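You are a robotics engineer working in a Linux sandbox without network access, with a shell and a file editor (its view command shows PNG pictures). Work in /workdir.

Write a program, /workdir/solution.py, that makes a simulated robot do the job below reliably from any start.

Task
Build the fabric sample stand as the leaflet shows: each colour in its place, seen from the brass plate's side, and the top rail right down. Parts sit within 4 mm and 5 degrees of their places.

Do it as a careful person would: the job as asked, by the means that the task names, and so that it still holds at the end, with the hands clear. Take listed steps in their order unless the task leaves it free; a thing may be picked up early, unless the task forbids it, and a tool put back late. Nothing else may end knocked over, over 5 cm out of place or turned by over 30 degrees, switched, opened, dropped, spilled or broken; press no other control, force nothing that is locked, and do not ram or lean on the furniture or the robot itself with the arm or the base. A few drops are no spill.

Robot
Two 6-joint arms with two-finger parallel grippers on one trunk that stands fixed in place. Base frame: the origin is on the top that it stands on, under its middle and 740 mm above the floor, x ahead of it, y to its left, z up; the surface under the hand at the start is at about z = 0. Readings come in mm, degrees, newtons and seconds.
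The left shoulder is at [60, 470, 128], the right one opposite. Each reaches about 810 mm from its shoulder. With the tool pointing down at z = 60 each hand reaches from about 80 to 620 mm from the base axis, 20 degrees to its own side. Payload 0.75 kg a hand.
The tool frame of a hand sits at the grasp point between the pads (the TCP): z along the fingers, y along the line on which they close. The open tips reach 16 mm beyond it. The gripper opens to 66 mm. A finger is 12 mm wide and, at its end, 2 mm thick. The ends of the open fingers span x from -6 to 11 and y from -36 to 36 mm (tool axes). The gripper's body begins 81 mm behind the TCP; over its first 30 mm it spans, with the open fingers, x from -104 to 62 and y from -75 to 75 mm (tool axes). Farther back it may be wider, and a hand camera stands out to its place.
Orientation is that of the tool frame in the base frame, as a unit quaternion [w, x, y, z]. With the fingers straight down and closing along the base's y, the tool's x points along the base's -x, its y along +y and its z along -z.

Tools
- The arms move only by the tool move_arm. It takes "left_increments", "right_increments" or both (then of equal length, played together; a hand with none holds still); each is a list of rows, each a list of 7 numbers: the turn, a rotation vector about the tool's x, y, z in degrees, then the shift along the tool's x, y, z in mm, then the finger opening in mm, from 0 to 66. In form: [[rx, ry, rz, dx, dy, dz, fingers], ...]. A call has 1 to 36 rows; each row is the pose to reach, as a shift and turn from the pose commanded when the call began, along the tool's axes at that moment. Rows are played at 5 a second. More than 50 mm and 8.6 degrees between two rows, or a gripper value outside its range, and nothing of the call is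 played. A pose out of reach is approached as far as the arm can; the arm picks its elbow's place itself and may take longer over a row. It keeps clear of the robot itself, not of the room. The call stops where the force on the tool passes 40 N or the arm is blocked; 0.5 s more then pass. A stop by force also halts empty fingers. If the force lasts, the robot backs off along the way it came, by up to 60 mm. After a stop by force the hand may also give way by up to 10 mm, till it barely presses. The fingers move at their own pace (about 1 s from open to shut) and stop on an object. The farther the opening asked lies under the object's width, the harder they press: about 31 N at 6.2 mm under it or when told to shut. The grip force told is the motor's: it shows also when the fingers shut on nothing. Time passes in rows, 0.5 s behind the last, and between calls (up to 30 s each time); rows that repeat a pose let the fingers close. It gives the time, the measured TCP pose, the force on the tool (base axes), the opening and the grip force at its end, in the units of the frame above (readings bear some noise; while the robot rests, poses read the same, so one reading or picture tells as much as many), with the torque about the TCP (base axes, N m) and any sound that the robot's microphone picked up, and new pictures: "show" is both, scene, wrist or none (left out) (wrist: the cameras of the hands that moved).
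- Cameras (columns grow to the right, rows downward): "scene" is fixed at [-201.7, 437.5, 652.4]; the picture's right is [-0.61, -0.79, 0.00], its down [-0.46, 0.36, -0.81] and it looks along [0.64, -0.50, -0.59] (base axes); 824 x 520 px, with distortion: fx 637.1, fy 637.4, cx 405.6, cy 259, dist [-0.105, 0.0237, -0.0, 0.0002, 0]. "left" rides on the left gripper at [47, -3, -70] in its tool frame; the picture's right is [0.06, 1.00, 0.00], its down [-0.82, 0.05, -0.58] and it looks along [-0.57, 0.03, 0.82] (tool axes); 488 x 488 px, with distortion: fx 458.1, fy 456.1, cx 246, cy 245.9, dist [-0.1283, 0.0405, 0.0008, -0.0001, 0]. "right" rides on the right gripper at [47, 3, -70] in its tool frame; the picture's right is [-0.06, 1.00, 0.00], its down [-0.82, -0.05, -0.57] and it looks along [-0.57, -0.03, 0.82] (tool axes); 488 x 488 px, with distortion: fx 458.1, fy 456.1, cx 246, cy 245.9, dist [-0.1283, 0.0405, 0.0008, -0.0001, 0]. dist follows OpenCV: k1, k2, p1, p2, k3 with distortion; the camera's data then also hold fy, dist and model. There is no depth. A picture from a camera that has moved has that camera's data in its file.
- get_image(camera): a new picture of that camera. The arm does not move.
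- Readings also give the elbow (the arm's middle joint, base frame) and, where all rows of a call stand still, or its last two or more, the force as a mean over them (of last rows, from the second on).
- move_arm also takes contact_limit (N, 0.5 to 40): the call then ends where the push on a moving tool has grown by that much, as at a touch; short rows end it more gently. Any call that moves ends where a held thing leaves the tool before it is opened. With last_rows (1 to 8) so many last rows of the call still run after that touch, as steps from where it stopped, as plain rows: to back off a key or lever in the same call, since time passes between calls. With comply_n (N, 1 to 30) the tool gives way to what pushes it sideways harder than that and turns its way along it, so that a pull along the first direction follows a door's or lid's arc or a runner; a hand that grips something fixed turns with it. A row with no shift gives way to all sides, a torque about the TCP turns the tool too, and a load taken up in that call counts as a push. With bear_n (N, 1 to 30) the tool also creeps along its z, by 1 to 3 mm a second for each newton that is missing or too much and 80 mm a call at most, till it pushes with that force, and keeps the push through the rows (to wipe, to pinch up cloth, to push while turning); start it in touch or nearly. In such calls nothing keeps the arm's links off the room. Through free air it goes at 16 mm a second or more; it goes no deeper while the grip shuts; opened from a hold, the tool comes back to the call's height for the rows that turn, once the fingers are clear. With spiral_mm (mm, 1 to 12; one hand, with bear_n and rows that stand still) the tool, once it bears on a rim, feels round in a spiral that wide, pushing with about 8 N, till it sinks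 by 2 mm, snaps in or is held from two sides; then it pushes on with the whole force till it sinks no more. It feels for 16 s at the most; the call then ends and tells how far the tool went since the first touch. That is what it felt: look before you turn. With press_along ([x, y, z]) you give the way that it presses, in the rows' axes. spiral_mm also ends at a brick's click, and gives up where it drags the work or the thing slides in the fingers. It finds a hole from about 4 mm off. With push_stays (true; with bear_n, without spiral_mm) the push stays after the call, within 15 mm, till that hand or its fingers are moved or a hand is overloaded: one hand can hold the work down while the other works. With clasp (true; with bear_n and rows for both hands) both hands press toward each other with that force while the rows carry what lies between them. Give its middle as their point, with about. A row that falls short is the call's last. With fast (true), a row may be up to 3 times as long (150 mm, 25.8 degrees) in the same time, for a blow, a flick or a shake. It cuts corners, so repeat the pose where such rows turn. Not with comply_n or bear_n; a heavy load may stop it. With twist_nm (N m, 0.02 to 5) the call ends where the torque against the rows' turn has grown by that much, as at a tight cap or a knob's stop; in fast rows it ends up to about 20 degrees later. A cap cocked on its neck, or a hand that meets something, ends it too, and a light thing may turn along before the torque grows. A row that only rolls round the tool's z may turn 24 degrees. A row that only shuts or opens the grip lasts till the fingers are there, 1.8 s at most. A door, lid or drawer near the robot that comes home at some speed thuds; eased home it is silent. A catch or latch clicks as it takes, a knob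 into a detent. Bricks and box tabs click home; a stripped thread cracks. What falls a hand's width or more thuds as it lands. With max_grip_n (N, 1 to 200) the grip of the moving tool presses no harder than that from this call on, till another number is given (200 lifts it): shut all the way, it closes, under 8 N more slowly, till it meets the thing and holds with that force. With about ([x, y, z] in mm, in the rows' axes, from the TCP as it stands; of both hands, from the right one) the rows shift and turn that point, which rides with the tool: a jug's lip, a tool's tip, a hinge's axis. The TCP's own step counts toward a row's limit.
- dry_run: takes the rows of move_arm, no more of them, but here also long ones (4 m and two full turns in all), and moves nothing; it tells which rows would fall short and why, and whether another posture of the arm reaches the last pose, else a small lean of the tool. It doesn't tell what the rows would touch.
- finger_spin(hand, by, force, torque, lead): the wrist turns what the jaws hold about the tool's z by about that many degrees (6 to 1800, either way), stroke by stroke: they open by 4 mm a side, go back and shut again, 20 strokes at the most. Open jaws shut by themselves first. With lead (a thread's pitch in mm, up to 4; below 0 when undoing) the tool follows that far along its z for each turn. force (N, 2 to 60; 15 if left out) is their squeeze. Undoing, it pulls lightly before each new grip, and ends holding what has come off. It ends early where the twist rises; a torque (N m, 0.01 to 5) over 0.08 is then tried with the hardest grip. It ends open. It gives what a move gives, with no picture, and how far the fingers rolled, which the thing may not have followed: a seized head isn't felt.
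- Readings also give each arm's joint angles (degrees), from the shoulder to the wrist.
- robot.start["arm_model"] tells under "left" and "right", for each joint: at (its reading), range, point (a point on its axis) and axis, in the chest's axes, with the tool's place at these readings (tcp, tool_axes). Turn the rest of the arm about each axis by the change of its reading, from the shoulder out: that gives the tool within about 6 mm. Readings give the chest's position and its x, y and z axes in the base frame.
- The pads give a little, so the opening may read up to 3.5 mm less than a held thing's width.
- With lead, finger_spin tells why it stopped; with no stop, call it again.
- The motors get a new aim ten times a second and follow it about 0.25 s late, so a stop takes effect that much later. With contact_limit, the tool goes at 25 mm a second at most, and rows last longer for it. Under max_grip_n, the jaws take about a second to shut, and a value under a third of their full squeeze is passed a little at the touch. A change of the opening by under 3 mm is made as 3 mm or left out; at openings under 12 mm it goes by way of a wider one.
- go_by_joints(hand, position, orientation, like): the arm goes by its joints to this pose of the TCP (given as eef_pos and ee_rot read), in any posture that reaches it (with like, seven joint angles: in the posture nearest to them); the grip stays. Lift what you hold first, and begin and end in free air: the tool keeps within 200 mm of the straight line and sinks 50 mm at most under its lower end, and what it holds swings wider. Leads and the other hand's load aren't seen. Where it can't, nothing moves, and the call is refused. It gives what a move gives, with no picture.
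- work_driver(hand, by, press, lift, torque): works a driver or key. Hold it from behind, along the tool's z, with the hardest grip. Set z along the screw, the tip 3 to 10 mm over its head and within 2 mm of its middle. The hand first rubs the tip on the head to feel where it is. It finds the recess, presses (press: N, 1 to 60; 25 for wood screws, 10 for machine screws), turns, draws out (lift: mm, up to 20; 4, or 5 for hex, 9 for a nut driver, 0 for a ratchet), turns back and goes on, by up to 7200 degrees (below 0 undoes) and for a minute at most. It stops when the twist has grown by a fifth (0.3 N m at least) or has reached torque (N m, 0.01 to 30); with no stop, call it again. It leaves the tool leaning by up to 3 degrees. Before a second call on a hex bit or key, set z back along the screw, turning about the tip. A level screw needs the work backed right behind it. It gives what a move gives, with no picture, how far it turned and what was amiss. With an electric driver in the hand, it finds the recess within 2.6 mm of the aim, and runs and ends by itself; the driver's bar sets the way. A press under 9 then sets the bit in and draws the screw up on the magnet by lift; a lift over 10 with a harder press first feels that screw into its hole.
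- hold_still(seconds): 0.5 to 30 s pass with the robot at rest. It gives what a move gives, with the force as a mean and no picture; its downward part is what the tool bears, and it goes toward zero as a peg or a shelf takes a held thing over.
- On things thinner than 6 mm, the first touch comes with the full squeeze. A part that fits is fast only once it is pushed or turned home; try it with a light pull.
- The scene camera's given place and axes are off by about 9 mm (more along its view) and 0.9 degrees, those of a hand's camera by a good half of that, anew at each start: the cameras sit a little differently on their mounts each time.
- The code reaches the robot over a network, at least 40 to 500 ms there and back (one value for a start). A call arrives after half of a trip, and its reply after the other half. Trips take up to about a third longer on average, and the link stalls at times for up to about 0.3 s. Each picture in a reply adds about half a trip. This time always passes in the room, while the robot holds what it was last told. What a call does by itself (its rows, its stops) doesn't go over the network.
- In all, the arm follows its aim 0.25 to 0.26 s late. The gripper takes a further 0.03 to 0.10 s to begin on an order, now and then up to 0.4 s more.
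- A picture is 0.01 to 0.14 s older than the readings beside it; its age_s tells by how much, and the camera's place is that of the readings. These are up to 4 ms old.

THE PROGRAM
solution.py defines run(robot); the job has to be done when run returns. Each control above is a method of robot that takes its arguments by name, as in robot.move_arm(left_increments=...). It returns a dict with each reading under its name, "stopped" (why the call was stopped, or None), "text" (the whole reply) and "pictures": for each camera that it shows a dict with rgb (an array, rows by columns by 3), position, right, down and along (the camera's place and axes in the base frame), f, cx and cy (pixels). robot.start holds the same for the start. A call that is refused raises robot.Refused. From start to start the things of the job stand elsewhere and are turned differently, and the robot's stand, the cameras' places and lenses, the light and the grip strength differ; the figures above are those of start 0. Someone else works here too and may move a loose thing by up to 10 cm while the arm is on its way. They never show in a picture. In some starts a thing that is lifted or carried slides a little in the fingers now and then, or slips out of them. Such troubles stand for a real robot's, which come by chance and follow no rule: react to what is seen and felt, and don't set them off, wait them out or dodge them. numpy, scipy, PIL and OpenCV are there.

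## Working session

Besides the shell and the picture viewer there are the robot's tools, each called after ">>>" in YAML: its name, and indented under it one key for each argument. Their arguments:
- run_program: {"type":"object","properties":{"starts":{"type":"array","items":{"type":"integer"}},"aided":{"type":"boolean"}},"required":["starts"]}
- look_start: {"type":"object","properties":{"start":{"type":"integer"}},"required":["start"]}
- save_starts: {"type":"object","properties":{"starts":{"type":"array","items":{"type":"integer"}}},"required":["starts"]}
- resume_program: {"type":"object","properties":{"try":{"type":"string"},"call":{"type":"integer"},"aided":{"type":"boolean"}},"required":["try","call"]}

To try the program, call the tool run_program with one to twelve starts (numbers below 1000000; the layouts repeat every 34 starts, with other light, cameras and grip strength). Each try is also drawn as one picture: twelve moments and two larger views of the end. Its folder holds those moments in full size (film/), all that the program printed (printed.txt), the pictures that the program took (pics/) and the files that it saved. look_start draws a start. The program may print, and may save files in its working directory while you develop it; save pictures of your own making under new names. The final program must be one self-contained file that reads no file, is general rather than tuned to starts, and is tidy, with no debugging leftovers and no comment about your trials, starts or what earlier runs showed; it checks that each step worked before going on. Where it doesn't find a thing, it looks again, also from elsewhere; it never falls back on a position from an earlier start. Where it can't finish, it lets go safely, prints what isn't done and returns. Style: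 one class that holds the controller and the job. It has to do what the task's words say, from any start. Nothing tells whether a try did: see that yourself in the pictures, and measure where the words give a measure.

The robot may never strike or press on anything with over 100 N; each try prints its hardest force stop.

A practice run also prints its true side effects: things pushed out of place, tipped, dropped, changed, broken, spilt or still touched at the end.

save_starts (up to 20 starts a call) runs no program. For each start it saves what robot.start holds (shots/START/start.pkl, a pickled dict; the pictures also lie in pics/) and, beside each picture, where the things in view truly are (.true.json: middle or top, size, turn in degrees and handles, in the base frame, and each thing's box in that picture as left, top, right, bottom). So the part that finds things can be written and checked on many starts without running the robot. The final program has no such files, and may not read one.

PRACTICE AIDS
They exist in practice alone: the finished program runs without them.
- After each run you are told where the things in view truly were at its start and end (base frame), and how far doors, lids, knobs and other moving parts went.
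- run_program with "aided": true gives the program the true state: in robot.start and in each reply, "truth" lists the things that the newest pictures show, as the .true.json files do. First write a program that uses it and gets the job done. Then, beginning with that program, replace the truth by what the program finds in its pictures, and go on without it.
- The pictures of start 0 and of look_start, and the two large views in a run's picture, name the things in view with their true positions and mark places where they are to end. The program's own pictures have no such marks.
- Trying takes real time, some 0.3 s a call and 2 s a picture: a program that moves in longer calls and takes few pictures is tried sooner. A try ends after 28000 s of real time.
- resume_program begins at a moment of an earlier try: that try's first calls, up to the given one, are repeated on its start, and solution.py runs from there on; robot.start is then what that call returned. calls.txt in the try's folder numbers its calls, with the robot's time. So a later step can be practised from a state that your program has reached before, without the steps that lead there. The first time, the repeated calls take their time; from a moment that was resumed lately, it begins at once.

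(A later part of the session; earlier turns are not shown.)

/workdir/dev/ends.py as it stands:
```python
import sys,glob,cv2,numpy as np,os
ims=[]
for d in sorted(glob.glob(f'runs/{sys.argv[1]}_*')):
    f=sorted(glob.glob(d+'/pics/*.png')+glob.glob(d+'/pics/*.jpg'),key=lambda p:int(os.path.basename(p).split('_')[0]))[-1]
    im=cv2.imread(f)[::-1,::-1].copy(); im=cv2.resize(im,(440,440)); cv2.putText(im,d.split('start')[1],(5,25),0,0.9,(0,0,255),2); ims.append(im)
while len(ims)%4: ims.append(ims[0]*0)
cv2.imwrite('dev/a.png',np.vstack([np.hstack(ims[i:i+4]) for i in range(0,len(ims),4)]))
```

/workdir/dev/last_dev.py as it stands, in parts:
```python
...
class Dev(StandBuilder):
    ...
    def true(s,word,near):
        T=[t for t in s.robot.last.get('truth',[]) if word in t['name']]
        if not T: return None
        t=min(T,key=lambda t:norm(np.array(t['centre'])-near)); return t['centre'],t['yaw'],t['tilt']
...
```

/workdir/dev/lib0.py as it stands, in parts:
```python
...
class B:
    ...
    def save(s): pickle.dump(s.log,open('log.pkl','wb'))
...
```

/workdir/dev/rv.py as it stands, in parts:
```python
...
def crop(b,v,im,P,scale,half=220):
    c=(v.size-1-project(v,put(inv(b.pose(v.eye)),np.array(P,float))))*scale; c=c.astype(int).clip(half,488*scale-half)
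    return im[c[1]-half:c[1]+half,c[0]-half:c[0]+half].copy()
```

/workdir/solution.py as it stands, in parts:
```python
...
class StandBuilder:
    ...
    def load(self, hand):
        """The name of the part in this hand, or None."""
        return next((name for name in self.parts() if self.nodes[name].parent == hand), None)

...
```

>>> run_program:
  starts: [348,349,350,351,352,353,354,355,356,357]

```text
start 348: the program ran to its end; ended at 1569 s after 580 calls; force stops 0; side effects: none; picture: runs/053_start348/film.png
truly, at the start (base frame, mm): grooved post middle [535.0, 313.0, 81.0], turned -87.0 degrees; grooved post middle [538.0, 265.0, 81.0], turned -87.0 degrees; grooved post middle [540.0, 217.0, 81.0], turned -87.0 degrees; grooved post middle [543.0, 169.0, 81.0], turned -87.0 degrees; grooved post middle [546.0, 121.0, 81.0], turned -87.0 degrees; fabric tile middle [314.0, -329.0, 34.0], turned -116.0 degrees; fabric tile middle [406.0, 255.0, 34.0], turned -73.0 degrees; fabric tile middle [314.0, 228.0, 34.0], turned -73.0 degrees; fabric tile middle [401.0, -372.0, 34.0], turned -116.0 degrees; fabric tile middle [452.0, 269.0, 34.0], turned -73.0 degrees; fabric tile middle [358.0, -350.0, 34.0], turned -116.0 degrees; fabric tile middle [271.0, -308.0, 34.0], turned -116.0 degrees; fabric tile middle [360.0, 242.0, 34.0], turned -73.0 degrees; top rail middle [476.0, -272.0, 10.0], turned -91.0 degrees; tile holder middle [336.0, -340.0, 10.0], turned -116.0 degrees; model drawer middle [390.0, 513.0, 10.0], turned -90.0 degrees
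truly, at the end (base frame, mm): grooved post middle [335.0, -186.0, 85.0], turned -90.0 degrees; grooved post middle [335.0, -118.0, 85.0], turned -90.0 degrees; grooved post middle [335.0, -50.0, 85.0], turned -90.0 degrees; grooved post middle [335.0, 18.0, 85.0], turned -90.0 degrees; grooved post middle [335.0, 86.0, 85.0], turned -90.0 degrees; fabric tile middle [335.0, 53.0, 62.0], turned -90.0 degrees; fabric tile middle [335.0, -16.0, 62.0], turned -90.0 degrees; fabric tile middle [335.0, -84.0, 62.0], turned -90.0 degrees; fabric tile middle [335.0, -152.0, 62.0], turned -90.0 degrees; fabric tile middle [335.0, 53.0, 119.0], turned -90.0 degrees; fabric tile middle [335.0, -15.0, 119.0], turned -89.0 degrees; fabric tile middle [335.0, -84.0, 119.0], turned -90.0 degrees; fabric tile middle [336.0, -152.0, 119.0], turned -90.0 degrees; top rail middle [336.0, -49.0, 159.0], turned -90.0 degrees; tile holder middle [332.0, -338.0, 10.0], turned -116.0 degrees; model vase middle [313.0, 522.0, 19.0], turned -90.0 degrees
The stand is built.

start 349: the program ran to its end; ended at 1508 s after 593 calls; force stops 0; side effects: none; picture: runs/053_start349/film.png
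truly, at the start (base frame, mm): grooved post middle [497.0, 313.0, 81.0], turned -77.0 degrees; grooved post middle [508.0, 266.0, 81.0], turned -77.0 degrees; grooved post middle [519.0, 220.0, 81.0], turned -77.0 degrees; grooved post middle [530.0, 173.0, 81.0], turned -77.0 degrees; grooved post middle [541.0, 126.0, 81.0], turned -77.0 degrees; fabric tile middle [277.0, -315.0, 34.0], turned -112.0 degrees; fabric tile middle [329.0, 210.0, 34.0], turned -75.0 degrees; fabric tile middle [237.0, 185.0, 34.0], turned -75.0 degrees; fabric tile middle [366.0, -350.0, 34.0], turned -112.0 degrees; fabric tile middle [376.0, 222.0, 34.0], turned -75.0 degrees; fabric tile middle [322.0, -333.0, 34.0], turned -112.0 degrees; fabric tile middle [232.0, -297.0, 34.0], turned -112.0 degrees; fabric tile middle [283.0, 197.0, 34.0], turned -75.0 degrees; top rail middle [462.0, -221.0, 10.0], turned -86.0 degrees; tile holder middle [299.0, -324.0, 10.0], turned -112.0 degrees; tile holder middle [306.0, 204.0, 10.0], turned -75.0 degrees
truly, at the end (base frame, mm): grooved post middle [335.0, -186.0, 85.0], turned -90.0 degrees; grooved post middle [335.0, -117.0, 85.0], turned -90.0 degrees; grooved post middle [335.0, -49.0, 85.0], turned -90.0 degrees; grooved post middle [335.0, 18.0, 85.0], turned -90.0 degrees; grooved post middle [335.0, 86.0, 85.0], turned -90.0 degrees; fabric tile middle [335.0, 52.0, 62.0], turned -90.0 degrees; fabric tile middle [335.0, -16.0, 62.0], turned -90.0 degrees; fabric tile middle [335.0, -83.0, 62.0], turned -89.0 degrees; fabric tile middle [335.0, -152.0, 62.0], turned -90.0 degrees; fabric tile middle [336.0, 53.0, 119.0], turned -90.0 degrees; fabric tile middle [336.0, -15.0, 119.0], turned -90.0 degrees; fabric tile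 middle [335.0, -83.0, 119.0], turned -89.0 degrees; fabric tile middle [335.0, -151.0, 119.0], turned -90.0 degrees; top rail middle [336.0, -50.0, 159.0], turned -90.0 degrees; tile holder middle [299.0, -323.0, 10.0], turned -112.0 degrees; model vase middle [313.0, 522.0, 19.0], turned -90.0 degrees
The stand is built.

start 350: the program ran to its end; ended at 1602 s after 645 calls; force stops 0; side effects: none; picture: runs/053_start350/film.png
truly, at the start (base frame, mm): grooved post middle [553.0, 253.0, 81.0], turned -108.0 degrees; grooved post middle [538.0, 207.0, 81.0], turned -108.0 degrees; grooved post middle [523.0, 161.0, 81.0], turned -108.0 degrees; grooved post middle [508.0, 116.0, 81.0], turned -108.0 degrees; grooved post middle [493.0, 70.0, 81.0], turned -108.0 degrees; fabric tile middle [200.0, -365.0, 34.0], turned -95.0 degrees; fabric tile middle [292.0, 160.0, 34.0], turned -87.0 degrees; fabric tile middle [196.0, 155.0, 34.0], turned -87.0 degrees; fabric tile middle [296.0, -373.0, 34.0], turned -95.0 degrees; fabric tile middle [340.0, 162.0, 34.0], turned -87.0 degrees; fabric tile middle [248.0, -369.0, 34.0], turned -95.0 degrees; fabric tile middle [152.0, -360.0, 34.0], turned -95.0 degrees; fabric tile middle [244.0, 157.0, 34.0], turned -87.0 degrees; top rail middle [433.0, -305.0, 10.0], turned -88.0 degrees; tile holder middle [268.0, 158.0, 10.0], turned -87.0 degrees; tile holder middle [224.0, -367.0, 10.0], turned -95.0 degrees
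truly, at the end (base frame, mm): grooved post middle [335.0, -236.0, 85.0], turned -90.0 degrees; grooved post middle [335.0, -168.0, 85.0], turned -90.0 degrees; grooved post middle [335.0, -100.0, 85.0], turned -90.0 degrees; grooved post middle [335.0, -32.0, 85.0], turned -90.0 degrees; grooved post middle [335.0, 36.0, 85.0], turned -90.0 degrees; fabric tile middle [335.0, 2.0, 62.0], turned 91.0 degrees; fabric tile middle [335.0, -66.0, 62.0], turned -90.0 degrees; fabric tile middle [335.0, -134.0, 62.0], turned -90.0 degrees; fabric tile middle [335.0, -202.0, 62.0], turned -90.0 degrees; fabric tile middle [335.0, 2.0, 119.0], turned -89.0 degrees; fabric tile middle [336.0, -65.0, 119.0], turned -90.0 degrees; fabric tile middle [335.0, -134.0, 119.0], turned -89.0 degrees; fabric tile middle [336.0, -202.0, 119.0], turned -90.0 degrees; top rail middle [336.0, -99.0, 159.0], turned -90.0 degrees; tile holder middle [223.0, -367.0, 10.0], turned -95.0 degrees; model vase middle [313.0, 472.0, 19.0], turned -90.0 degrees
The stand is built.

start 351: the program ran to its end; ended at 1621 s after 571 calls; force stops 0; side effects: none; picture: runs/053_start351/film.png
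truly, at the start (base frame, mm): grooved post middle [501.0, 315.0, 81.0], turned -70.0 degrees; grooved post middle [518.0, 270.0, 81.0], turned -70.0 degrees; grooved post middle [534.0, 225.0, 81.0], turned -70.0 degrees; grooved post middle [551.0, 180.0, 81.0], turned -70.0 degrees; grooved post middle [568.0, 135.0, 81.0], turned -70.0 degrees; fabric tile middle [311.0, -348.0, 34.0], turned -66.0 degrees; fabric tile middle [266.0, 221.0, 34.0], turned -119.0 degrees; fabric tile middle [182.0, 267.0, 34.0], turned -119.0 degrees; fabric tile middle [399.0, -309.0, 34.0], turned -66.0 degrees; fabric tile middle [308.0, 198.0, 34.0], turned -119.0 degrees; fabric tile middle [355.0, -328.0, 34.0], turned -66.0 degrees; fabric tile middle [267.0, -367.0, 34.0], turned -66.0 degrees; fabric tile middle [224.0, 244.0, 34.0], turned -119.0 degrees; top rail middle [483.0, -236.0, 10.0], turned -91.0 degrees; tile holder middle [333.0, -338.0, 10.0], turned -66.0 degrees; model vase middle [313.0, 522.0, 19.0], turned -90.0 degrees
truly, at the end (base frame, mm): grooved post middle [335.0, -186.0, 85.0], turned -90.0 degrees; grooved post middle [335.0, -118.0, 85.0], turned -90.0 degrees; grooved post middle [335.0, -50.0, 85.0], turned -90.0 degrees; grooved post middle [335.0, 18.0, 85.0], turned -90.0 degrees; grooved post middle [335.0, 86.0, 85.0], turned -90.0 degrees; fabric tile middle [335.0, 53.0, 62.0], turned -90.0 degrees; fabric tile middle [335.0, -16.0, 62.0], turned -90.0 degrees; fabric tile middle [335.0, -84.0, 62.0], turned -90.0 degrees; fabric tile middle [335.0, -152.0, 62.0], turned -90.0 degrees; fabric tile middle [336.0, 53.0, 119.0], turned -90.0 degrees; fabric tile middle [335.0, -15.0, 119.0], turned -89.0 degrees; fabric tile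 middle [336.0, -84.0, 119.0], turned -90.0 degrees; fabric tile middle [336.0, -152.0, 119.0], turned -90.0 degrees; top rail middle [336.0, -48.0, 159.0], turned -90.0 degrees; tile holder middle [331.0, -339.0, 10.0], turned -66.0 degrees; model vase middle [313.0, 522.0, 19.0], turned -90.0 degrees
The stand is built.

start 352: the program ran to its end; ended at 1446 s after 559 calls; force stops 0; side effects: none; picture: runs/053_start352/film.png
truly, at the start (base frame, mm): grooved post middle [509.0, 314.0, 81.0], turned -90.0 degrees; grooved post middle [509.0, 266.0, 81.0], turned -90.0 degrees; grooved post middle [510.0, 218.0, 81.0], turned -90.0 degrees; grooved post middle [510.0, 170.0, 81.0], turned -90.0 degrees; grooved post middle [510.0, 122.0, 81.0], turned -90.0 degrees; fabric tile middle [213.0, -347.0, 34.0], turned -95.0 degrees; fabric tile middle [300.0, 248.0, 34.0], turned -100.0 degrees; fabric tile middle [205.0, 265.0, 34.0], turned -100.0 degrees; fabric tile middle [308.0, -355.0, 34.0], turned -95.0 degrees; fabric tile middle [347.0, 239.0, 34.0], turned -100.0 degrees; fabric tile middle [260.0, -351.0, 34.0], turned -95.0 degrees; fabric tile middle [165.0, -342.0, 34.0], turned -95.0 degrees; fabric tile middle [252.0, 256.0, 34.0], turned -100.0 degrees; top rail middle [451.0, -236.0, 10.0], turned -100.0 degrees; tile holder middle [237.0, -349.0, 10.0], turned -95.0 degrees; model drawer middle [390.0, 513.0, 10.0], turned -90.0 degrees
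truly, at the end (base frame, mm): grooved post middle [335.0, -186.0, 85.0], turned -90.0 degrees; grooved post middle [335.0, -118.0, 85.0], turned -90.0 degrees; grooved post middle [335.0, -50.0, 85.0], turned -90.0 degrees; grooved post middle [335.0, 18.0, 85.0], turned -90.0 degrees; grooved post middle [335.0, 86.0, 85.0], turned -90.0 degrees; fabric tile middle [335.0, 52.0, 62.0], turned -90.0 degrees; fabric tile middle [335.0, -16.0, 62.0], turned -90.0 degrees; fabric tile middle [335.0, -84.0, 62.0], turned -90.0 degrees; fabric tile middle [335.0, -151.0, 62.0], turned -90.0 degrees; fabric tile middle [335.0, 52.0, 119.0], turned -90.0 degrees; fabric tile middle [335.0, -15.0, 119.0], turned -90.0 degrees; fabric tile middle [335.0, -83.0, 119.0], turned -90.0 degrees; fabric tile middle [335.0, -151.0, 119.0], turned -90.0 degrees; top rail middle [336.0, -49.0, 159.0], turned -90.0 degrees; tile holder middle [237.0, -349.0, 10.0], turned -95.0 degrees; tile holder middle [279.0, 251.0, 10.0], turned -100.0 degrees
The stand is built.

start 353: the program ran to its end; ended at 1719 s after 650 calls; force stops 0; side effects: none; picture: runs/053_start353/film.png
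truly, at the start (base frame, mm): grooved post middle [570.0, 358.0, 81.0], turned -117.0 degrees; grooved post middle [548.0, 315.0, 81.0], turned -117.0 degrees; grooved post middle [526.0, 273.0, 81.0], turned -117.0 degrees; grooved post middle [504.0, 230.0, 81.0], turned -117.0 degrees; grooved post middle [482.0, 187.0, 81.0], turned -117.0 degrees; fabric tile middle [178.0, -268.0, 34.0], turned -80.0 degrees; fabric tile middle [247.0, 250.0, 34.0], turned -84.0 degrees; fabric tile middle [151.0, 240.0, 34.0], turned -84.0 degrees; fabric tile middle [273.0, -252.0, 34.0], turned -80.0 degrees; fabric tile middle [294.0, 255.0, 34.0], turned -84.0 degrees; fabric tile middle [225.0, -260.0, 34.0], turned -80.0 degrees; fabric tile middle [131.0, -276.0, 34.0], turned -80.0 degrees; fabric tile middle [199.0, 245.0, 34.0], turned -84.0 degrees; top rail middle [452.0, -145.0, 10.0], turned -80.0 degrees; model vase middle [313.0, 572.0, 19.0], turned -90.0 degrees; model drawer middle [390.0, 563.0, 10.0], turned -90.0 degrees
truly, at the end (base frame, mm): grooved post middle [335.0, -136.0, 85.0], turned -90.0 degrees; grooved post middle [335.0, -68.0, 85.0], turned -89.0 degrees; grooved post middle [335.0, 0.0, 85.0], turned -90.0 degrees; grooved post middle [335.0, 69.0, 85.0], turned -90.0 degrees; grooved post middle [335.0, 136.0, 85.0], turned -90.0 degrees; fabric tile middle [335.0, 102.0, 62.0], turned -89.0 degrees; fabric tile middle [335.0, 34.0, 62.0], turned -91.0 degrees; fabric tile middle [335.0, -34.0, 62.0], turned -91.0 degrees; fabric tile middle [335.0, -101.0, 62.0], turned -90.0 degrees; fabric tile middle [336.0, 103.0, 119.0], turned -90.0 degrees; fabric tile middle [336.0, 35.0, 119.0], turned -90.0 degrees; fabric tile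 middle [335.0, -33.0, 119.0], turned -91.0 degrees; fabric tile middle [336.0, -101.0, 119.0], turned -90.0 degrees; top rail middle [335.0, 1.0, 159.0], turned -90.0 degrees; tile holder middle [200.0, -265.0, 10.0], turned -80.0 degrees; tile holder middle [222.0, 248.0, 10.0], turned -84.0 degrees
The stand is built.

start 354: the program ran to its end; ended at 1434 s after 556 calls; force stops 0; side effects: none; picture: runs/053_start354/film.png
truly, at the start (base frame, mm): grooved post middle [481.0, 351.0, 81.0], turned -86.0 degrees; grooved post middle [484.0, 303.0, 81.0], turned -86.0 degrees; grooved post middle [487.0, 256.0, 81.0], turned -86.0 degrees; grooved post middle [490.0, 208.0, 81.0], turned -86.0 degrees; grooved post middle [493.0, 160.0, 81.0], turned -86.0 degrees; fabric tile middle [241.0, -283.0, 34.0], turned -87.0 degrees; fabric tile middle [347.0, 204.0, 34.0], turned -96.0 degrees; fabric tile middle [252.0, 214.0, 34.0], turned -96.0 degrees; fabric tile middle [337.0, -278.0, 34.0], turned -87.0 degrees; fabric tile middle [395.0, 198.0, 34.0], turned -96.0 degrees; fabric tile middle [289.0, -280.0, 34.0], turned -87.0 degrees; fabric tile middle [194.0, -286.0, 34.0], turned -87.0 degrees; fabric tile middle [299.0, 209.0, 34.0], turned -96.0 degrees; top rail middle [464.0, -265.0, 10.0], turned -83.0 degrees; sample stand base middle [335.0, -50.0, 17.0], turned -90.0 degrees; tile holder middle [323.0, 206.0, 10.0], turned -96.0 degrees
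truly, at the end (base frame, mm): grooved post middle [335.0, -186.0, 85.0], turned -90.0 degrees; grooved post middle [335.0, -118.0, 85.0], turned -90.0 degrees; grooved post middle [335.0, -50.0, 85.0], turned -90.0 degrees; grooved post middle [335.0, 18.0, 85.0], turned -89.0 degrees; grooved post middle [335.0, 86.0, 85.0], turned -90.0 degrees; fabric tile middle [335.0, 52.0, 62.0], turned -90.0 degrees; fabric tile middle [335.0, -16.0, 62.0], turned -89.0 degrees; fabric tile middle [335.0, -83.0, 62.0], turned -90.0 degrees; fabric tile middle [335.0, -152.0, 62.0], turned -90.0 degrees; fabric tile middle [335.0, 53.0, 119.0], turned -90.0 degrees; fabric tile middle [335.0, -16.0, 119.0], turned -89.0 degrees; fabric tile middle [336.0, -83.0, 119.0], turned -90.0 degrees; fabric tile middle [336.0, -152.0, 119.0], turned -90.0 degrees; top rail middle [335.0, -49.0, 159.0], turned -90.0 degrees; tile holder middle [266.0, -282.0, 10.0], turned -87.0 degrees; tile holder middle [325.0, 206.0, 10.0], turned -96.0 degrees
The stand is built.

start 355: the program ran to its end; ended at 1512 s after 593 calls; force stops 0; side effects: none; picture: runs/053_start355/film.png
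truly, at the start (base frame, mm): grooved post middle [480.0, 343.0, 81.0], turned -75.0 degrees; grooved post middle [492.0, 296.0, 81.0], turned -75.0 degrees; grooved post middle [504.0, 250.0, 81.0], turned -75.0 degrees; grooved post middle [516.0, 203.0, 81.0], turned -75.0 degrees; grooved post middle [528.0, 157.0, 81.0], turned -75.0 degrees; fabric tile middle [229.0, -333.0, 34.0], turned -106.0 degrees; fabric tile middle [287.0, 244.0, 34.0], turned -107.0 degrees; fabric tile middle [195.0, 271.0, 34.0], turned -107.0 degrees; fabric tile middle [322.0, -359.0, 34.0], turned -106.0 degrees; fabric tile middle [333.0, 230.0, 34.0], turned -107.0 degrees; fabric tile middle [276.0, -346.0, 34.0], turned -106.0 degrees; fabric tile middle [183.0, -320.0, 34.0], turned -106.0 degrees; fabric tile middle [241.0, 258.0, 34.0], turned -107.0 degrees; top rail middle [445.0, -143.0, 10.0], turned -100.0 degrees; tile holder middle [252.0, -340.0, 10.0], turned -106.0 degrees; model vase middle [313.0, 522.0, 19.0], turned -90.0 degrees
truly, at the end (base frame, mm): grooved post middle [335.0, -186.0, 85.0], turned -90.0 degrees; grooved post middle [335.0, -117.0, 85.0], turned -90.0 degrees; grooved post middle [335.0, -49.0, 85.0], turned -90.0 degrees; grooved post middle [335.0, 18.0, 85.0], turned -90.0 degrees; grooved post middle [335.0, 86.0, 85.0], turned -90.0 degrees; fabric tile middle [335.0, 52.0, 62.0], turned -90.0 degrees; fabric tile middle [336.0, -16.0, 62.0], turned -90.0 degrees; fabric tile middle [335.0, -83.0, 62.0], turned -90.0 degrees; fabric tile middle [335.0, -152.0, 62.0], turned -90.0 degrees; fabric tile middle [335.0, 52.0, 119.0], turned -90.0 degrees; fabric tile middle [335.0, -15.0, 119.0], turned -90.0 degrees; fabric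 tile middle [336.0, -83.0, 119.0], turned -90.0 degrees; fabric tile middle [335.0, -151.0, 119.0], turned -90.0 degrees; top rail middle [336.0, -50.0, 159.0], turned -90.0 degrees; tile holder middle [252.0, -340.0, 10.0], turned -106.0 degrees; tile holder middle [262.0, 251.0, 10.0], turned -107.0 degrees
The stand is built.

start 356: the program ran to its end; ended at 1844 s after 631 calls; force stops 0; side effects: none; picture: runs/053_start356/film.png
truly, at the start (base frame, mm): grooved post middle [489.0, 355.0, 81.0], turned -89.0 degrees; grooved post middle [490.0, 307.0, 81.0], turned -89.0 degrees; grooved post middle [491.0, 259.0, 81.0], turned -89.0 degrees; grooved post middle [492.0, 211.0, 81.0], turned -89.0 degrees; grooved post middle [493.0, 163.0, 81.0], turned -89.0 degrees; fabric tile middle [267.0, -270.0, 34.0], turned -74.0 degrees; fabric tile middle [200.0, 257.0, 34.0], turned -108.0 degrees; fabric tile middle [109.0, 286.0, 34.0], turned -108.0 degrees; fabric tile middle [359.0, -243.0, 34.0], turned -74.0 degrees; fabric tile middle [246.0, 242.0, 34.0], turned -108.0 degrees; fabric tile middle [313.0, -257.0, 34.0], turned -74.0 degrees; fabric tile middle [220.0, -283.0, 34.0], turned -74.0 degrees; top rail middle [431.0, -219.0, 10.0], turned -91.0 degrees; tile holder middle [290.0, -263.0, 10.0], turned -74.0 degrees; tile holder middle [177.0, 264.0, 10.0], turned -108.0 degrees; sample stand leaflet middle [576.0, -168.0, 133.0], turned -92.0 degrees
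truly, at the end (base frame, mm): grooved post middle [285.0, -136.0, 85.0], turned -90.0 degrees; grooved post middle [285.0, -68.0, 85.0], turned -90.0 degrees; grooved post middle [285.0, 0.0, 85.0], turned -90.0 degrees; grooved post middle [285.0, 68.0, 85.0], turned -90.0 degrees; grooved post middle [285.0, 136.0, 85.0], turned -90.0 degrees; fabric tile middle [285.0, 102.0, 62.0], turned -90.0 degrees; fabric tile middle [285.0, 34.0, 62.0], turned -90.0 degrees; fabric tile middle [285.0, -34.0, 62.0], turned -90.0 degrees; fabric tile middle [285.0, -101.0, 62.0], turned -89.0 degrees; fabric tile middle [285.0, 102.0, 119.0], turned -89.0 degrees; fabric tile middle [285.0, 35.0, 119.0], turned -90.0 degrees; fabric tile middle [285.0, -34.0, 119.0], turned -90.0 degrees; fabric tile middle [285.0, -101.0, 119.0], turned -90.0 degrees; top rail middle [285.0, 1.0, 159.0], turned -90.0 degrees; tile holder middle [176.0, 265.0, 10.0], turned -108.0 degrees; tile holder middle [289.0, -263.0, 10.0], turned -74.0 degrees
The stand is built.

start 357: the program ran to its end; ended at 1548 s after 563 calls; force stops 0; side effects: none; picture: runs/053_start357/film.png
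truly, at the start (base frame, mm): grooved post middle [500.0, 321.0, 81.0], turned -72.0 degrees; grooved post middle [515.0, 275.0, 81.0], turned -72.0 degrees; grooved post middle [530.0, 229.0, 81.0], turned -72.0 degrees; grooved post middle [545.0, 184.0, 81.0], turned -72.0 degrees; grooved post middle [559.0, 138.0, 81.0], turned -72.0 degrees; fabric tile middle [321.0, -333.0, 34.0], turned -107.0 degrees; fabric tile middle [234.0, 210.0, 34.0], turned -110.0 degrees; fabric tile middle [144.0, 243.0, 34.0], turned -110.0 degrees; fabric tile middle [413.0, -361.0, 34.0], turned -107.0 degrees; fabric tile middle [279.0, 193.0, 34.0], turned -110.0 degrees; fabric tile middle [367.0, -347.0, 34.0], turned -107.0 degrees; fabric tile middle [275.0, -319.0, 34.0], turned -107.0 degrees; fabric tile middle [189.0, 227.0, 34.0], turned -110.0 degrees; top rail middle [480.0, -255.0, 10.0], turned -90.0 degrees; tile holder middle [344.0, -340.0, 10.0], turned -107.0 degrees; tile holder middle [212.0, 218.0, 10.0], turned -110.0 degrees
truly, at the end (base frame, mm): grooved post middle [335.0, -186.0, 85.0], turned -90.0 degrees; grooved post middle [335.0, -118.0, 85.0], turned -90.0 degrees; grooved post middle [335.0, -50.0, 85.0], turned -90.0 degrees; grooved post middle [335.0, 18.0, 85.0], turned -90.0 degrees; grooved post middle [335.0, 86.0, 85.0], turned -90.0 degrees; fabric tile middle [335.0, 52.0, 62.0], turned -89.0 degrees; fabric tile middle [335.0, -16.0, 62.0], turned -90.0 degrees; fabric tile middle [335.0, -84.0, 62.0], turned -90.0 degrees; fabric tile middle [335.0, -152.0, 62.0], turned -90.0 degrees; fabric tile middle [335.0, 53.0, 119.0], turned -90.0 degrees; fabric tile middle [335.0, -15.0, 119.0], turned -90.0 degrees; fabric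 tile middle [335.0, -83.0, 119.0], turned -89.0 degrees; fabric tile middle [335.0, -152.0, 119.0], turned -90.0 degrees; top rail middle [335.0, -49.0, 159.0], turned -90.0 degrees; tile holder middle [344.0, -340.0, 10.0], turned -107.0 degrees; model vase middle [313.0, 522.0, 19.0], turned -90.0 degrees
The stand is built.
```

```bash
cd /workdir && python3 dev/ends.py 052 && cp dev/a.png dev/ends052.png; for d in runs/052_start*; do echo $d $(cat $d/printed.txt | tr '\n' '|'); done; ls runs/052_start344 runs/052_start344/film; head -5 runs/052_start344/calls.txt
```

```text
runs/052_start336 The stand is built.|
runs/052_start337 The stand is built.|
runs/052_start338 The stand is built.|
runs/052_start339 The stand is built.|
runs/052_start340 The stand is built.|
runs/052_start341 The stand is built.|
runs/052_start342 The stand is built.|
runs/052_start343 The stand is built.|
runs/052_start344 The stand is built.|
runs/052_start345 The stand is built.|
runs/052_start346 The stand is built.|
runs/052_start347 The stand is built.|
runs/052_start344:
calls.txt
film
film.png
pics
printed.txt
solution.py

runs/052_start344/film:
00_0s.png
01_42s.png
02_92s.png
03_167s.png
04_251s.png
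05_350s.png
06_492s.png
07_679s.png
08_891s.png
09_1113s.png
10_1303s.png
11_1516s.png
1 0.9 s go_by_joints
2 8.7 s move_arm
3 9.5 s go_by_joints
4 13.1 s move_arm
5 18.0 s move_arm
```

View /workdir/dev/ends052.png

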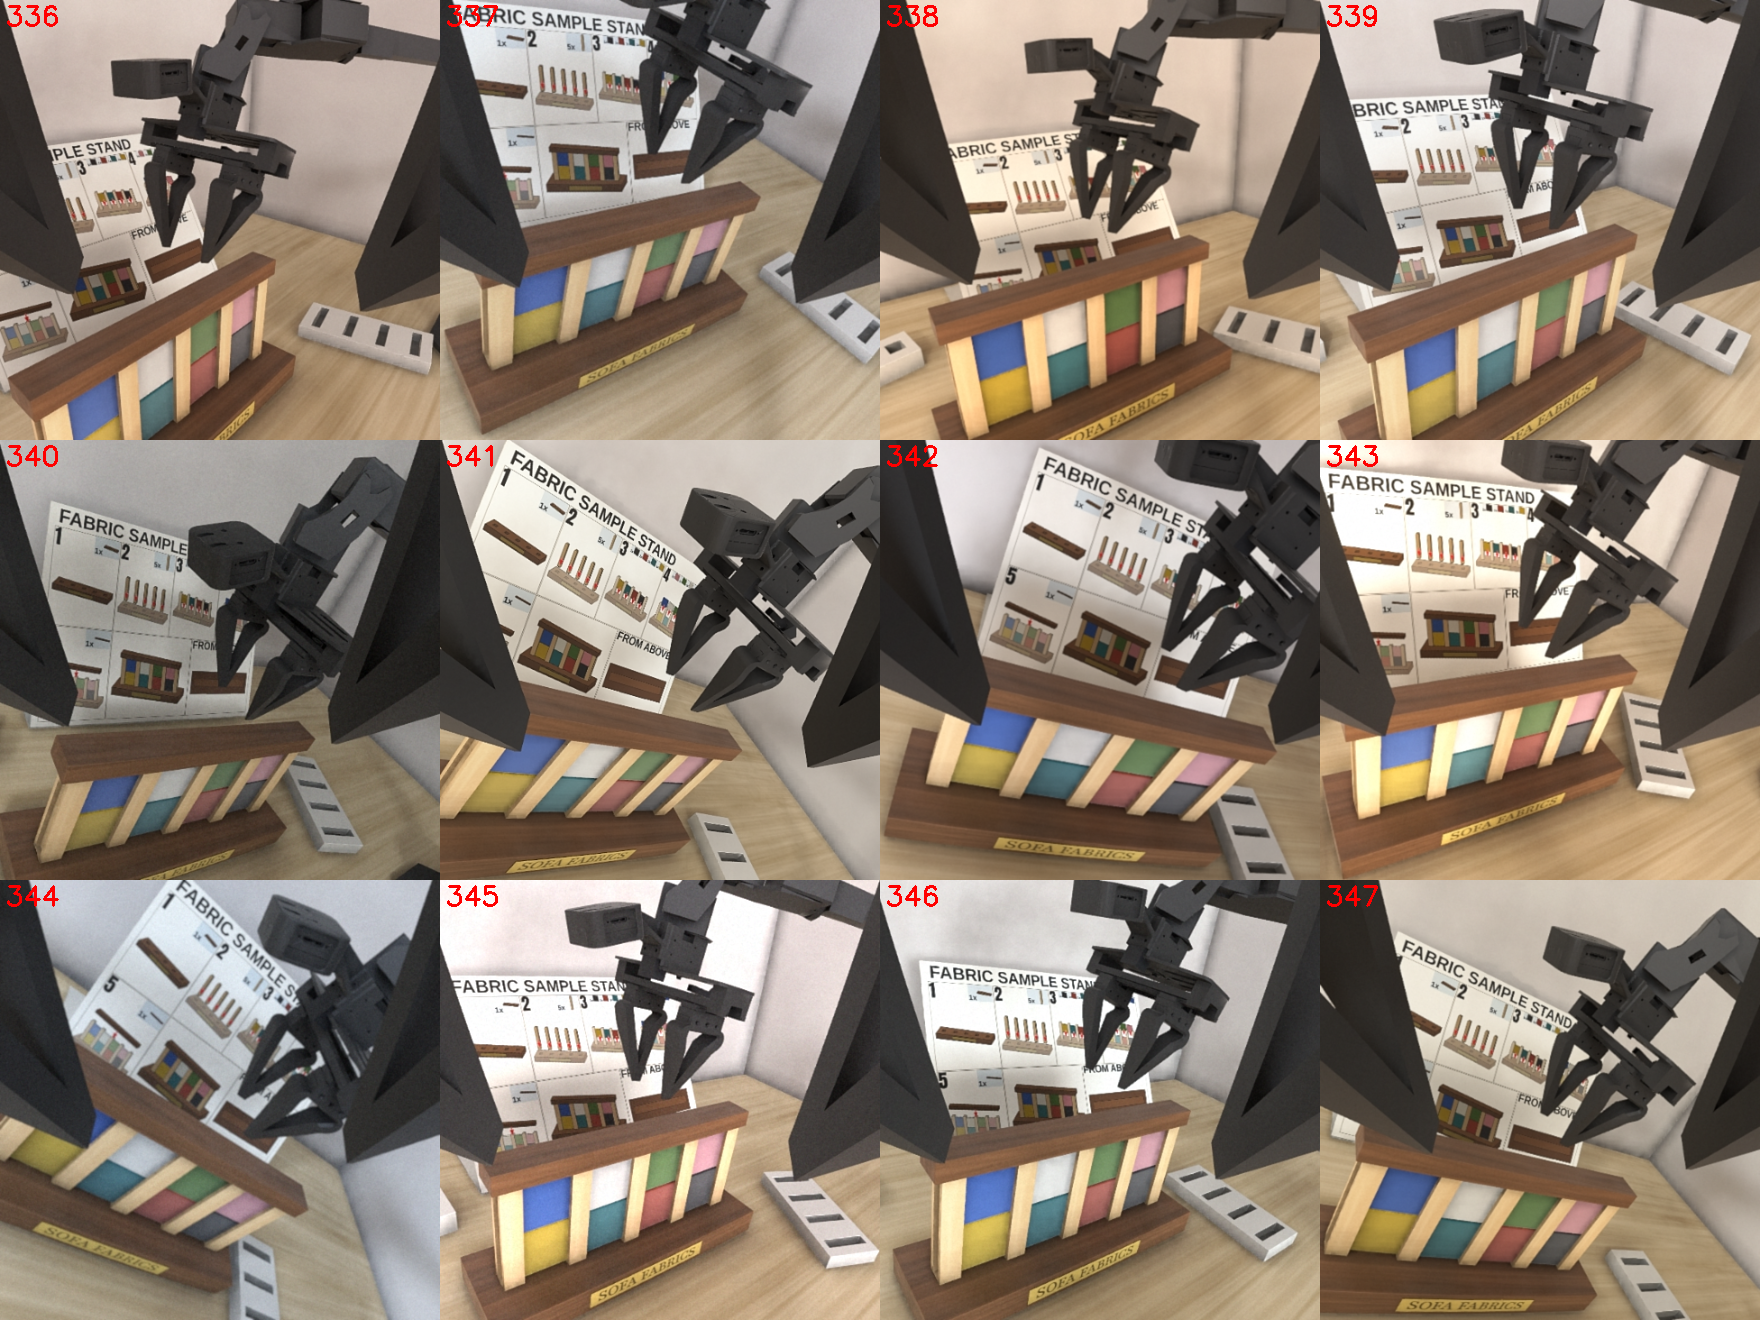

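View /workdir/runs/052_start344/film.png

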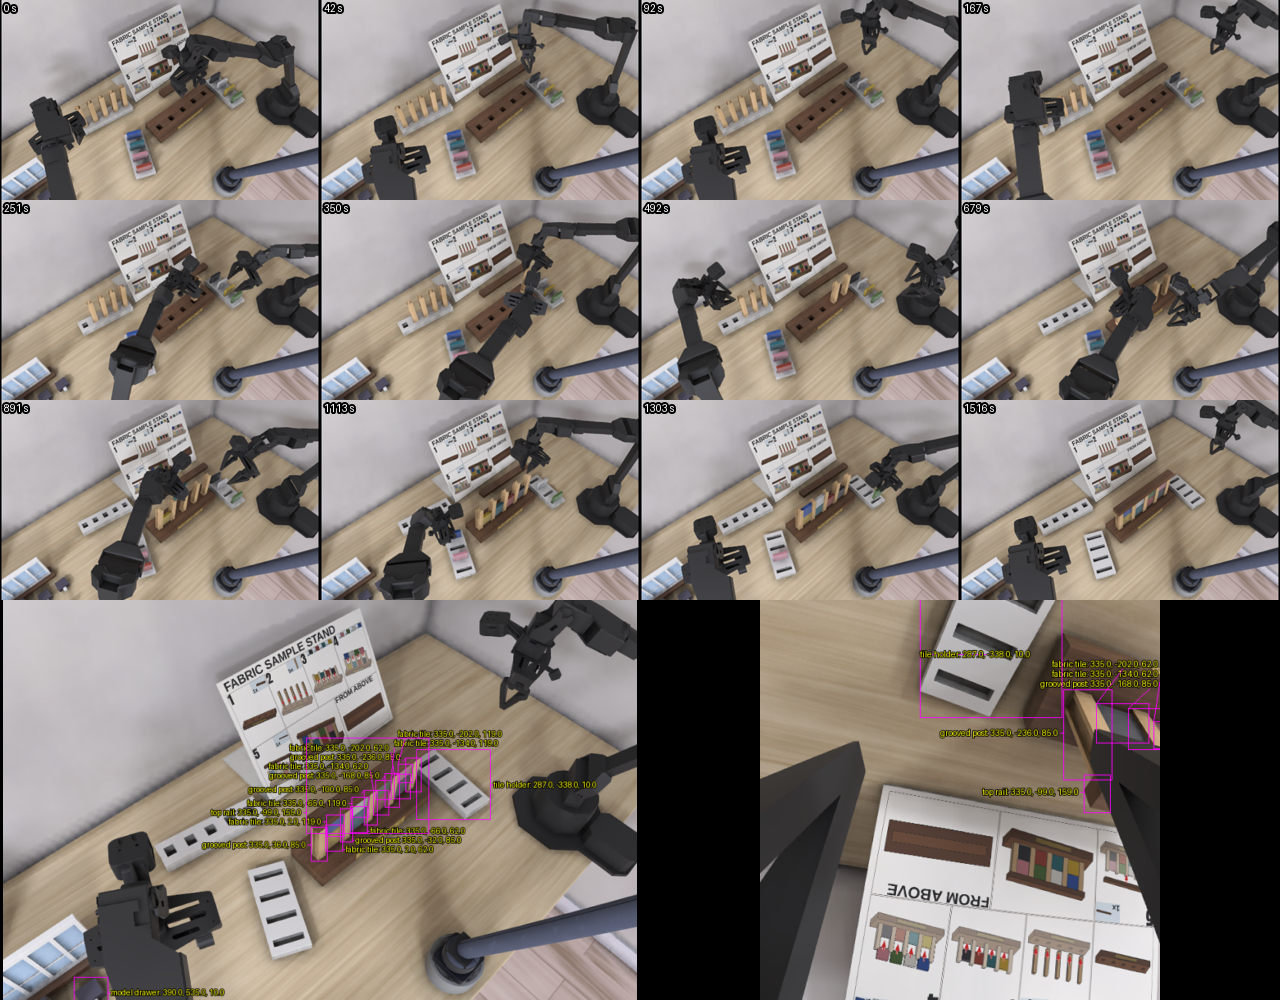

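```bash
cd /workdir && python3 - <<'E'
import json,glob,os
for d in sorted(glob.glob('shots/*')):
    try: n=int(os.path.basename(d))
    except: continue
    if n%34==344%34:
        for f in sorted(glob.glob(d+'/**/*.true.json',recursive=True)):
            t=json.load(open(f))
            items=t if isinstance(t,list) else t.get('things',t)
            print(f,[ (i.get('middle'),) for i in items if 'drawer' in json.dumps(i)])
E
python3 - <<'E'
from PIL import Image
import glob
fs=sorted(glob.glob('/workdir/runs/052_start344/film/*.png'))
ims=[Image.open(f).convert('RGB') for f in fs]
w,h=ims[0].size
W=Image.new('RGB',(4*440,3*340))
for i,im in enumerate(ims):
    W.paste(im.crop((0,h-170,220,h)).resize((440,340)),((i%4)*440,(i//4)*340))
W.save('/workdir/dev/drawer344.png')
E
python3 dev/ends.py 053 && cp dev/a.png dev/ends053.png; for d in runs/053_start*; do echo $d $(cat $d/printed.txt | tr '\n' '|'); done; cmp solution.py dev/final_051.py && echo same
```

```text
shots/4/pics/000_left.true.json []
shots/4/pics/000_right.true.json []
shots/4/pics/000_scene.true.json []
runs/053_start348 The stand is built.|
runs/053_start349 The stand is built.|
runs/053_start350 The stand is built.|
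runs/053_start351 The stand is built.|
runs/053_start352 The stand is built.|
runs/053_start353 The stand is built.|
runs/053_start354 The stand is built.|
runs/053_start355 The stand is built.|
runs/053_start356 The stand is built.|
runs/053_start357 The stand is built.|
same
```

View /workdir/dev/drawer344.png

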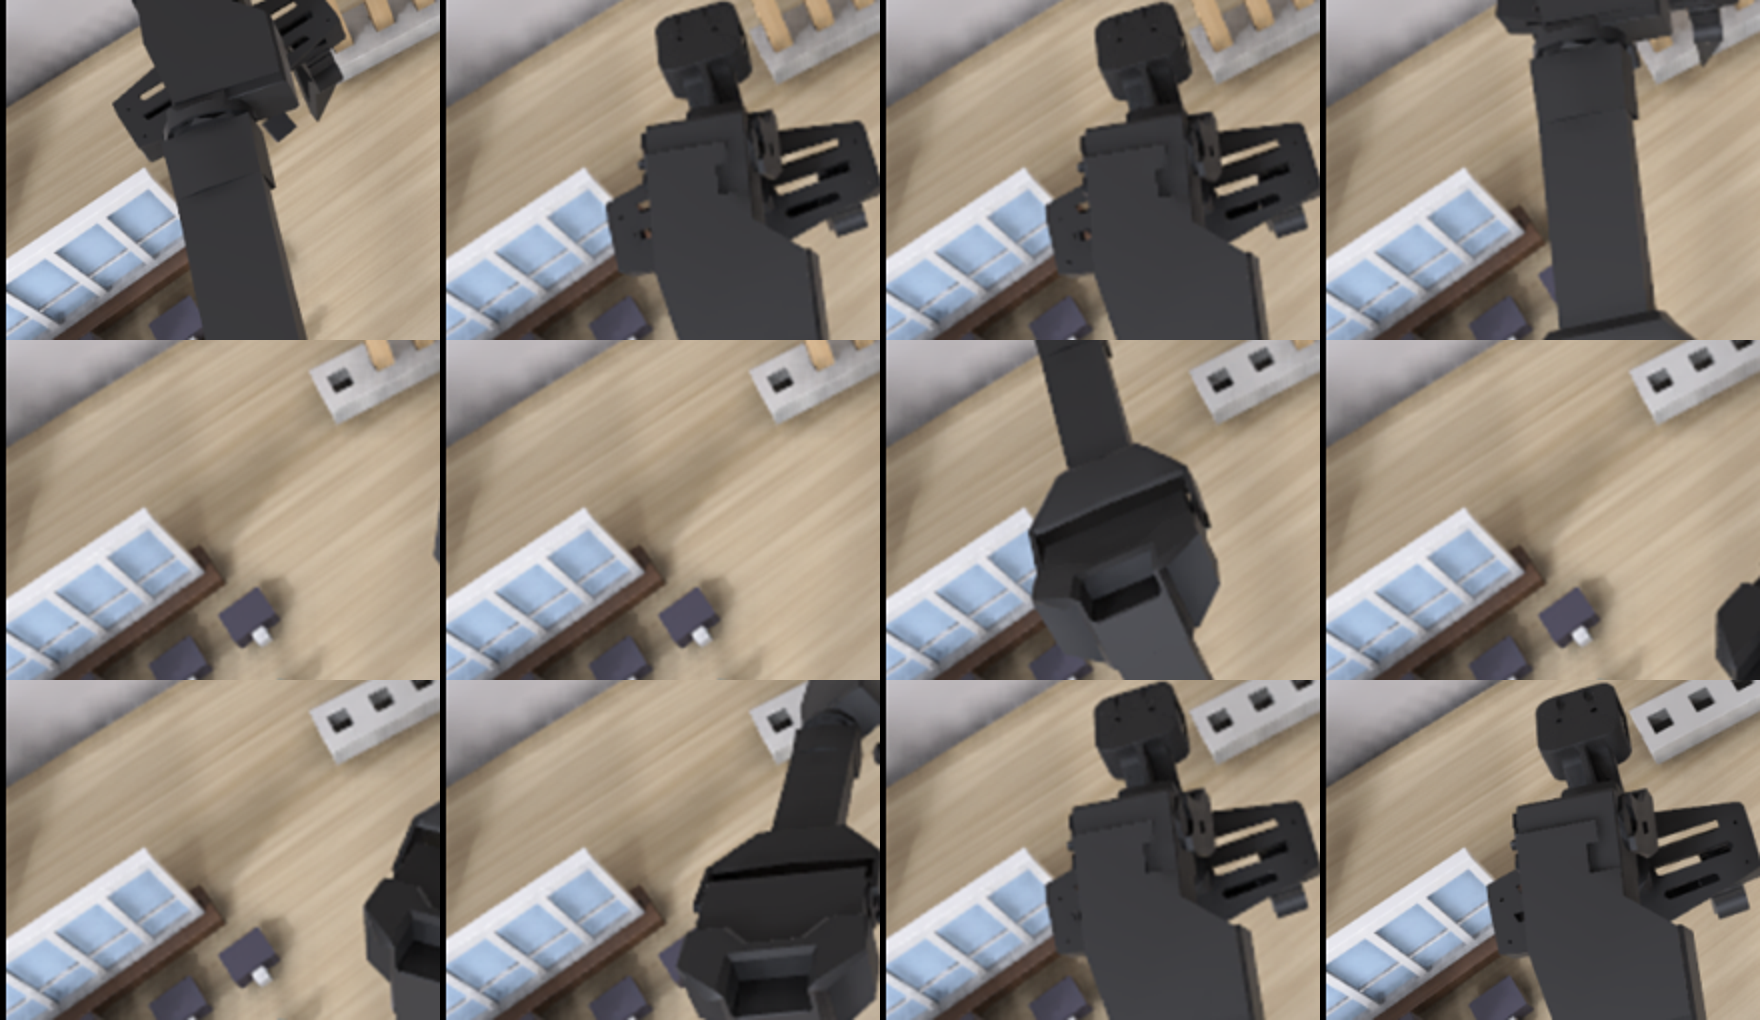

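View /workdir/dev/ends053.png

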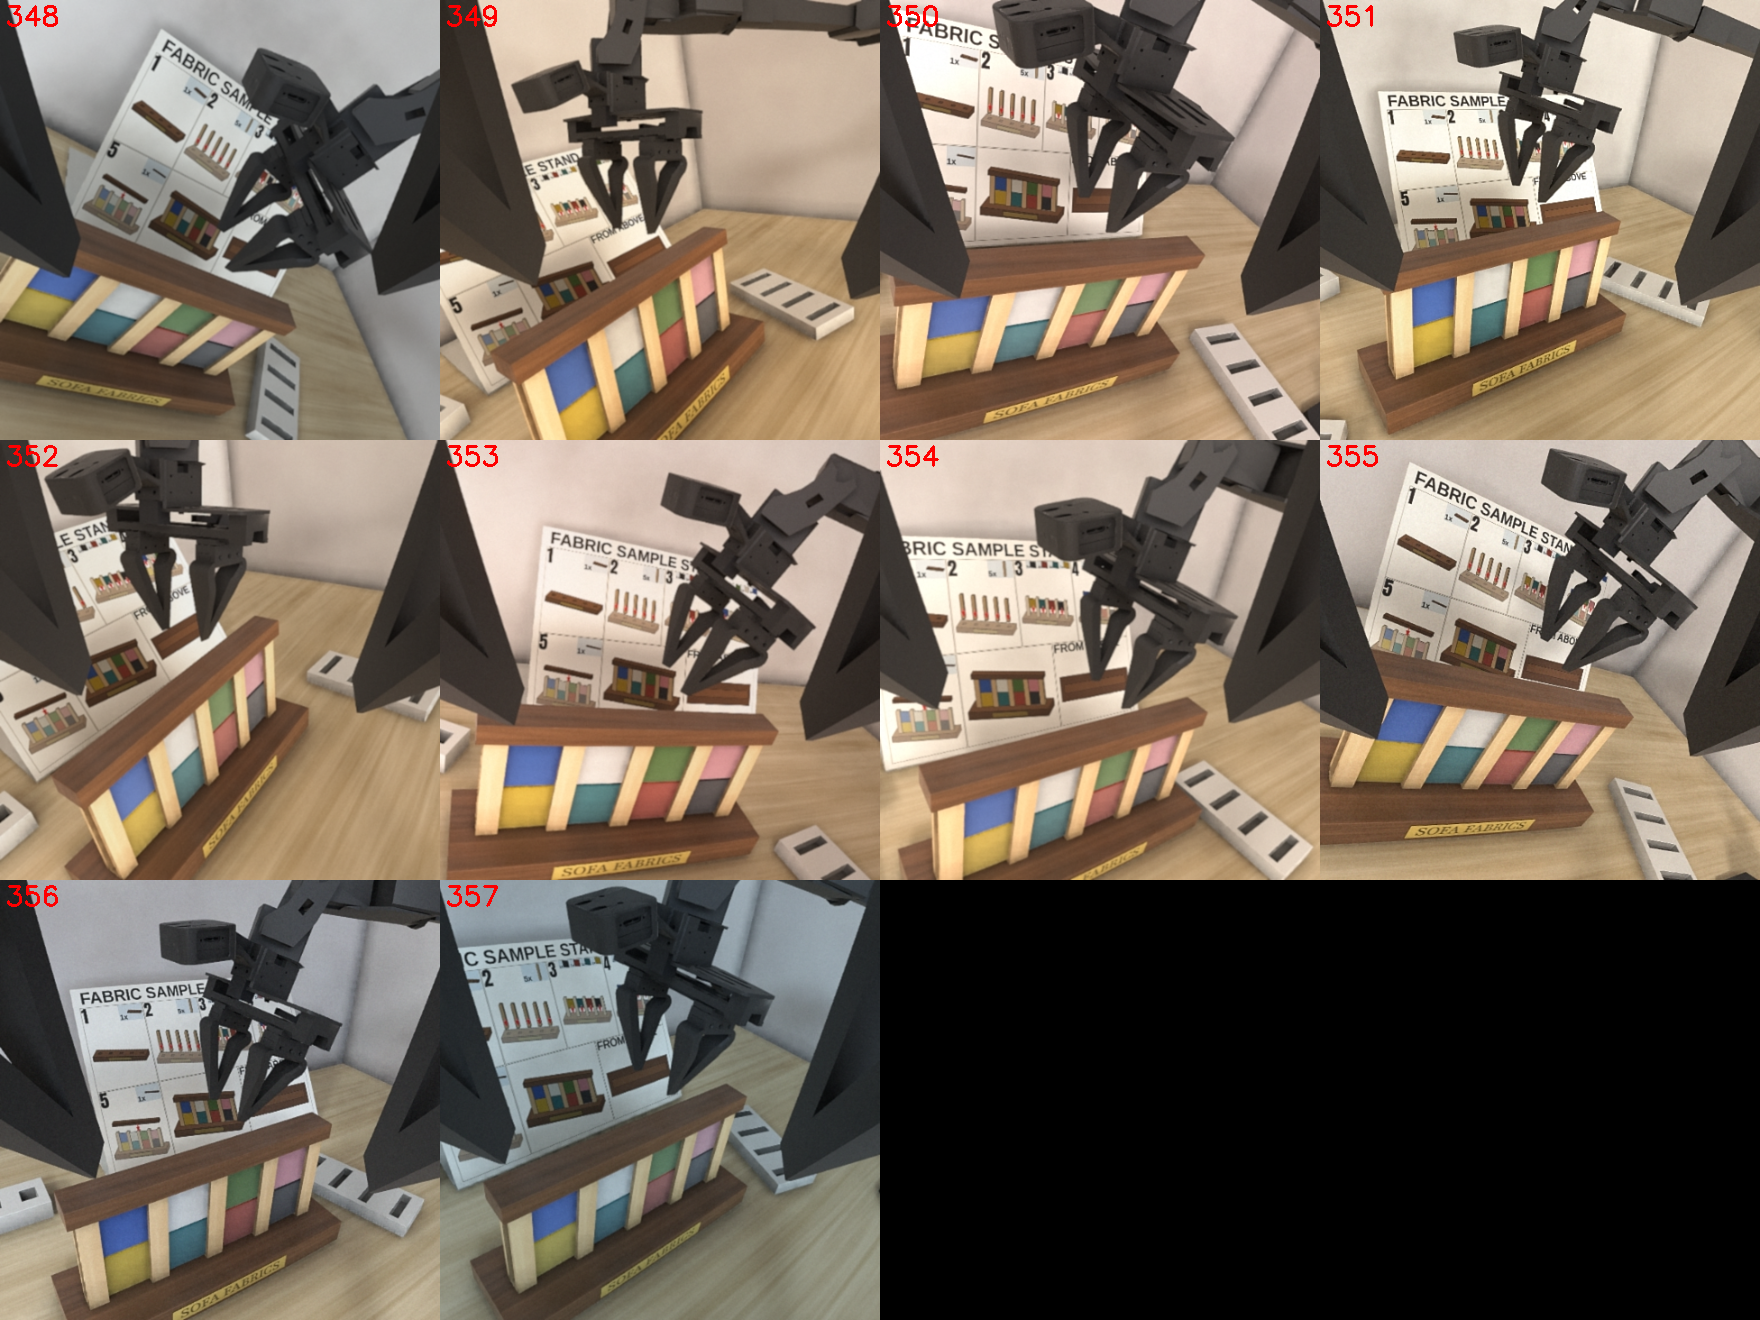

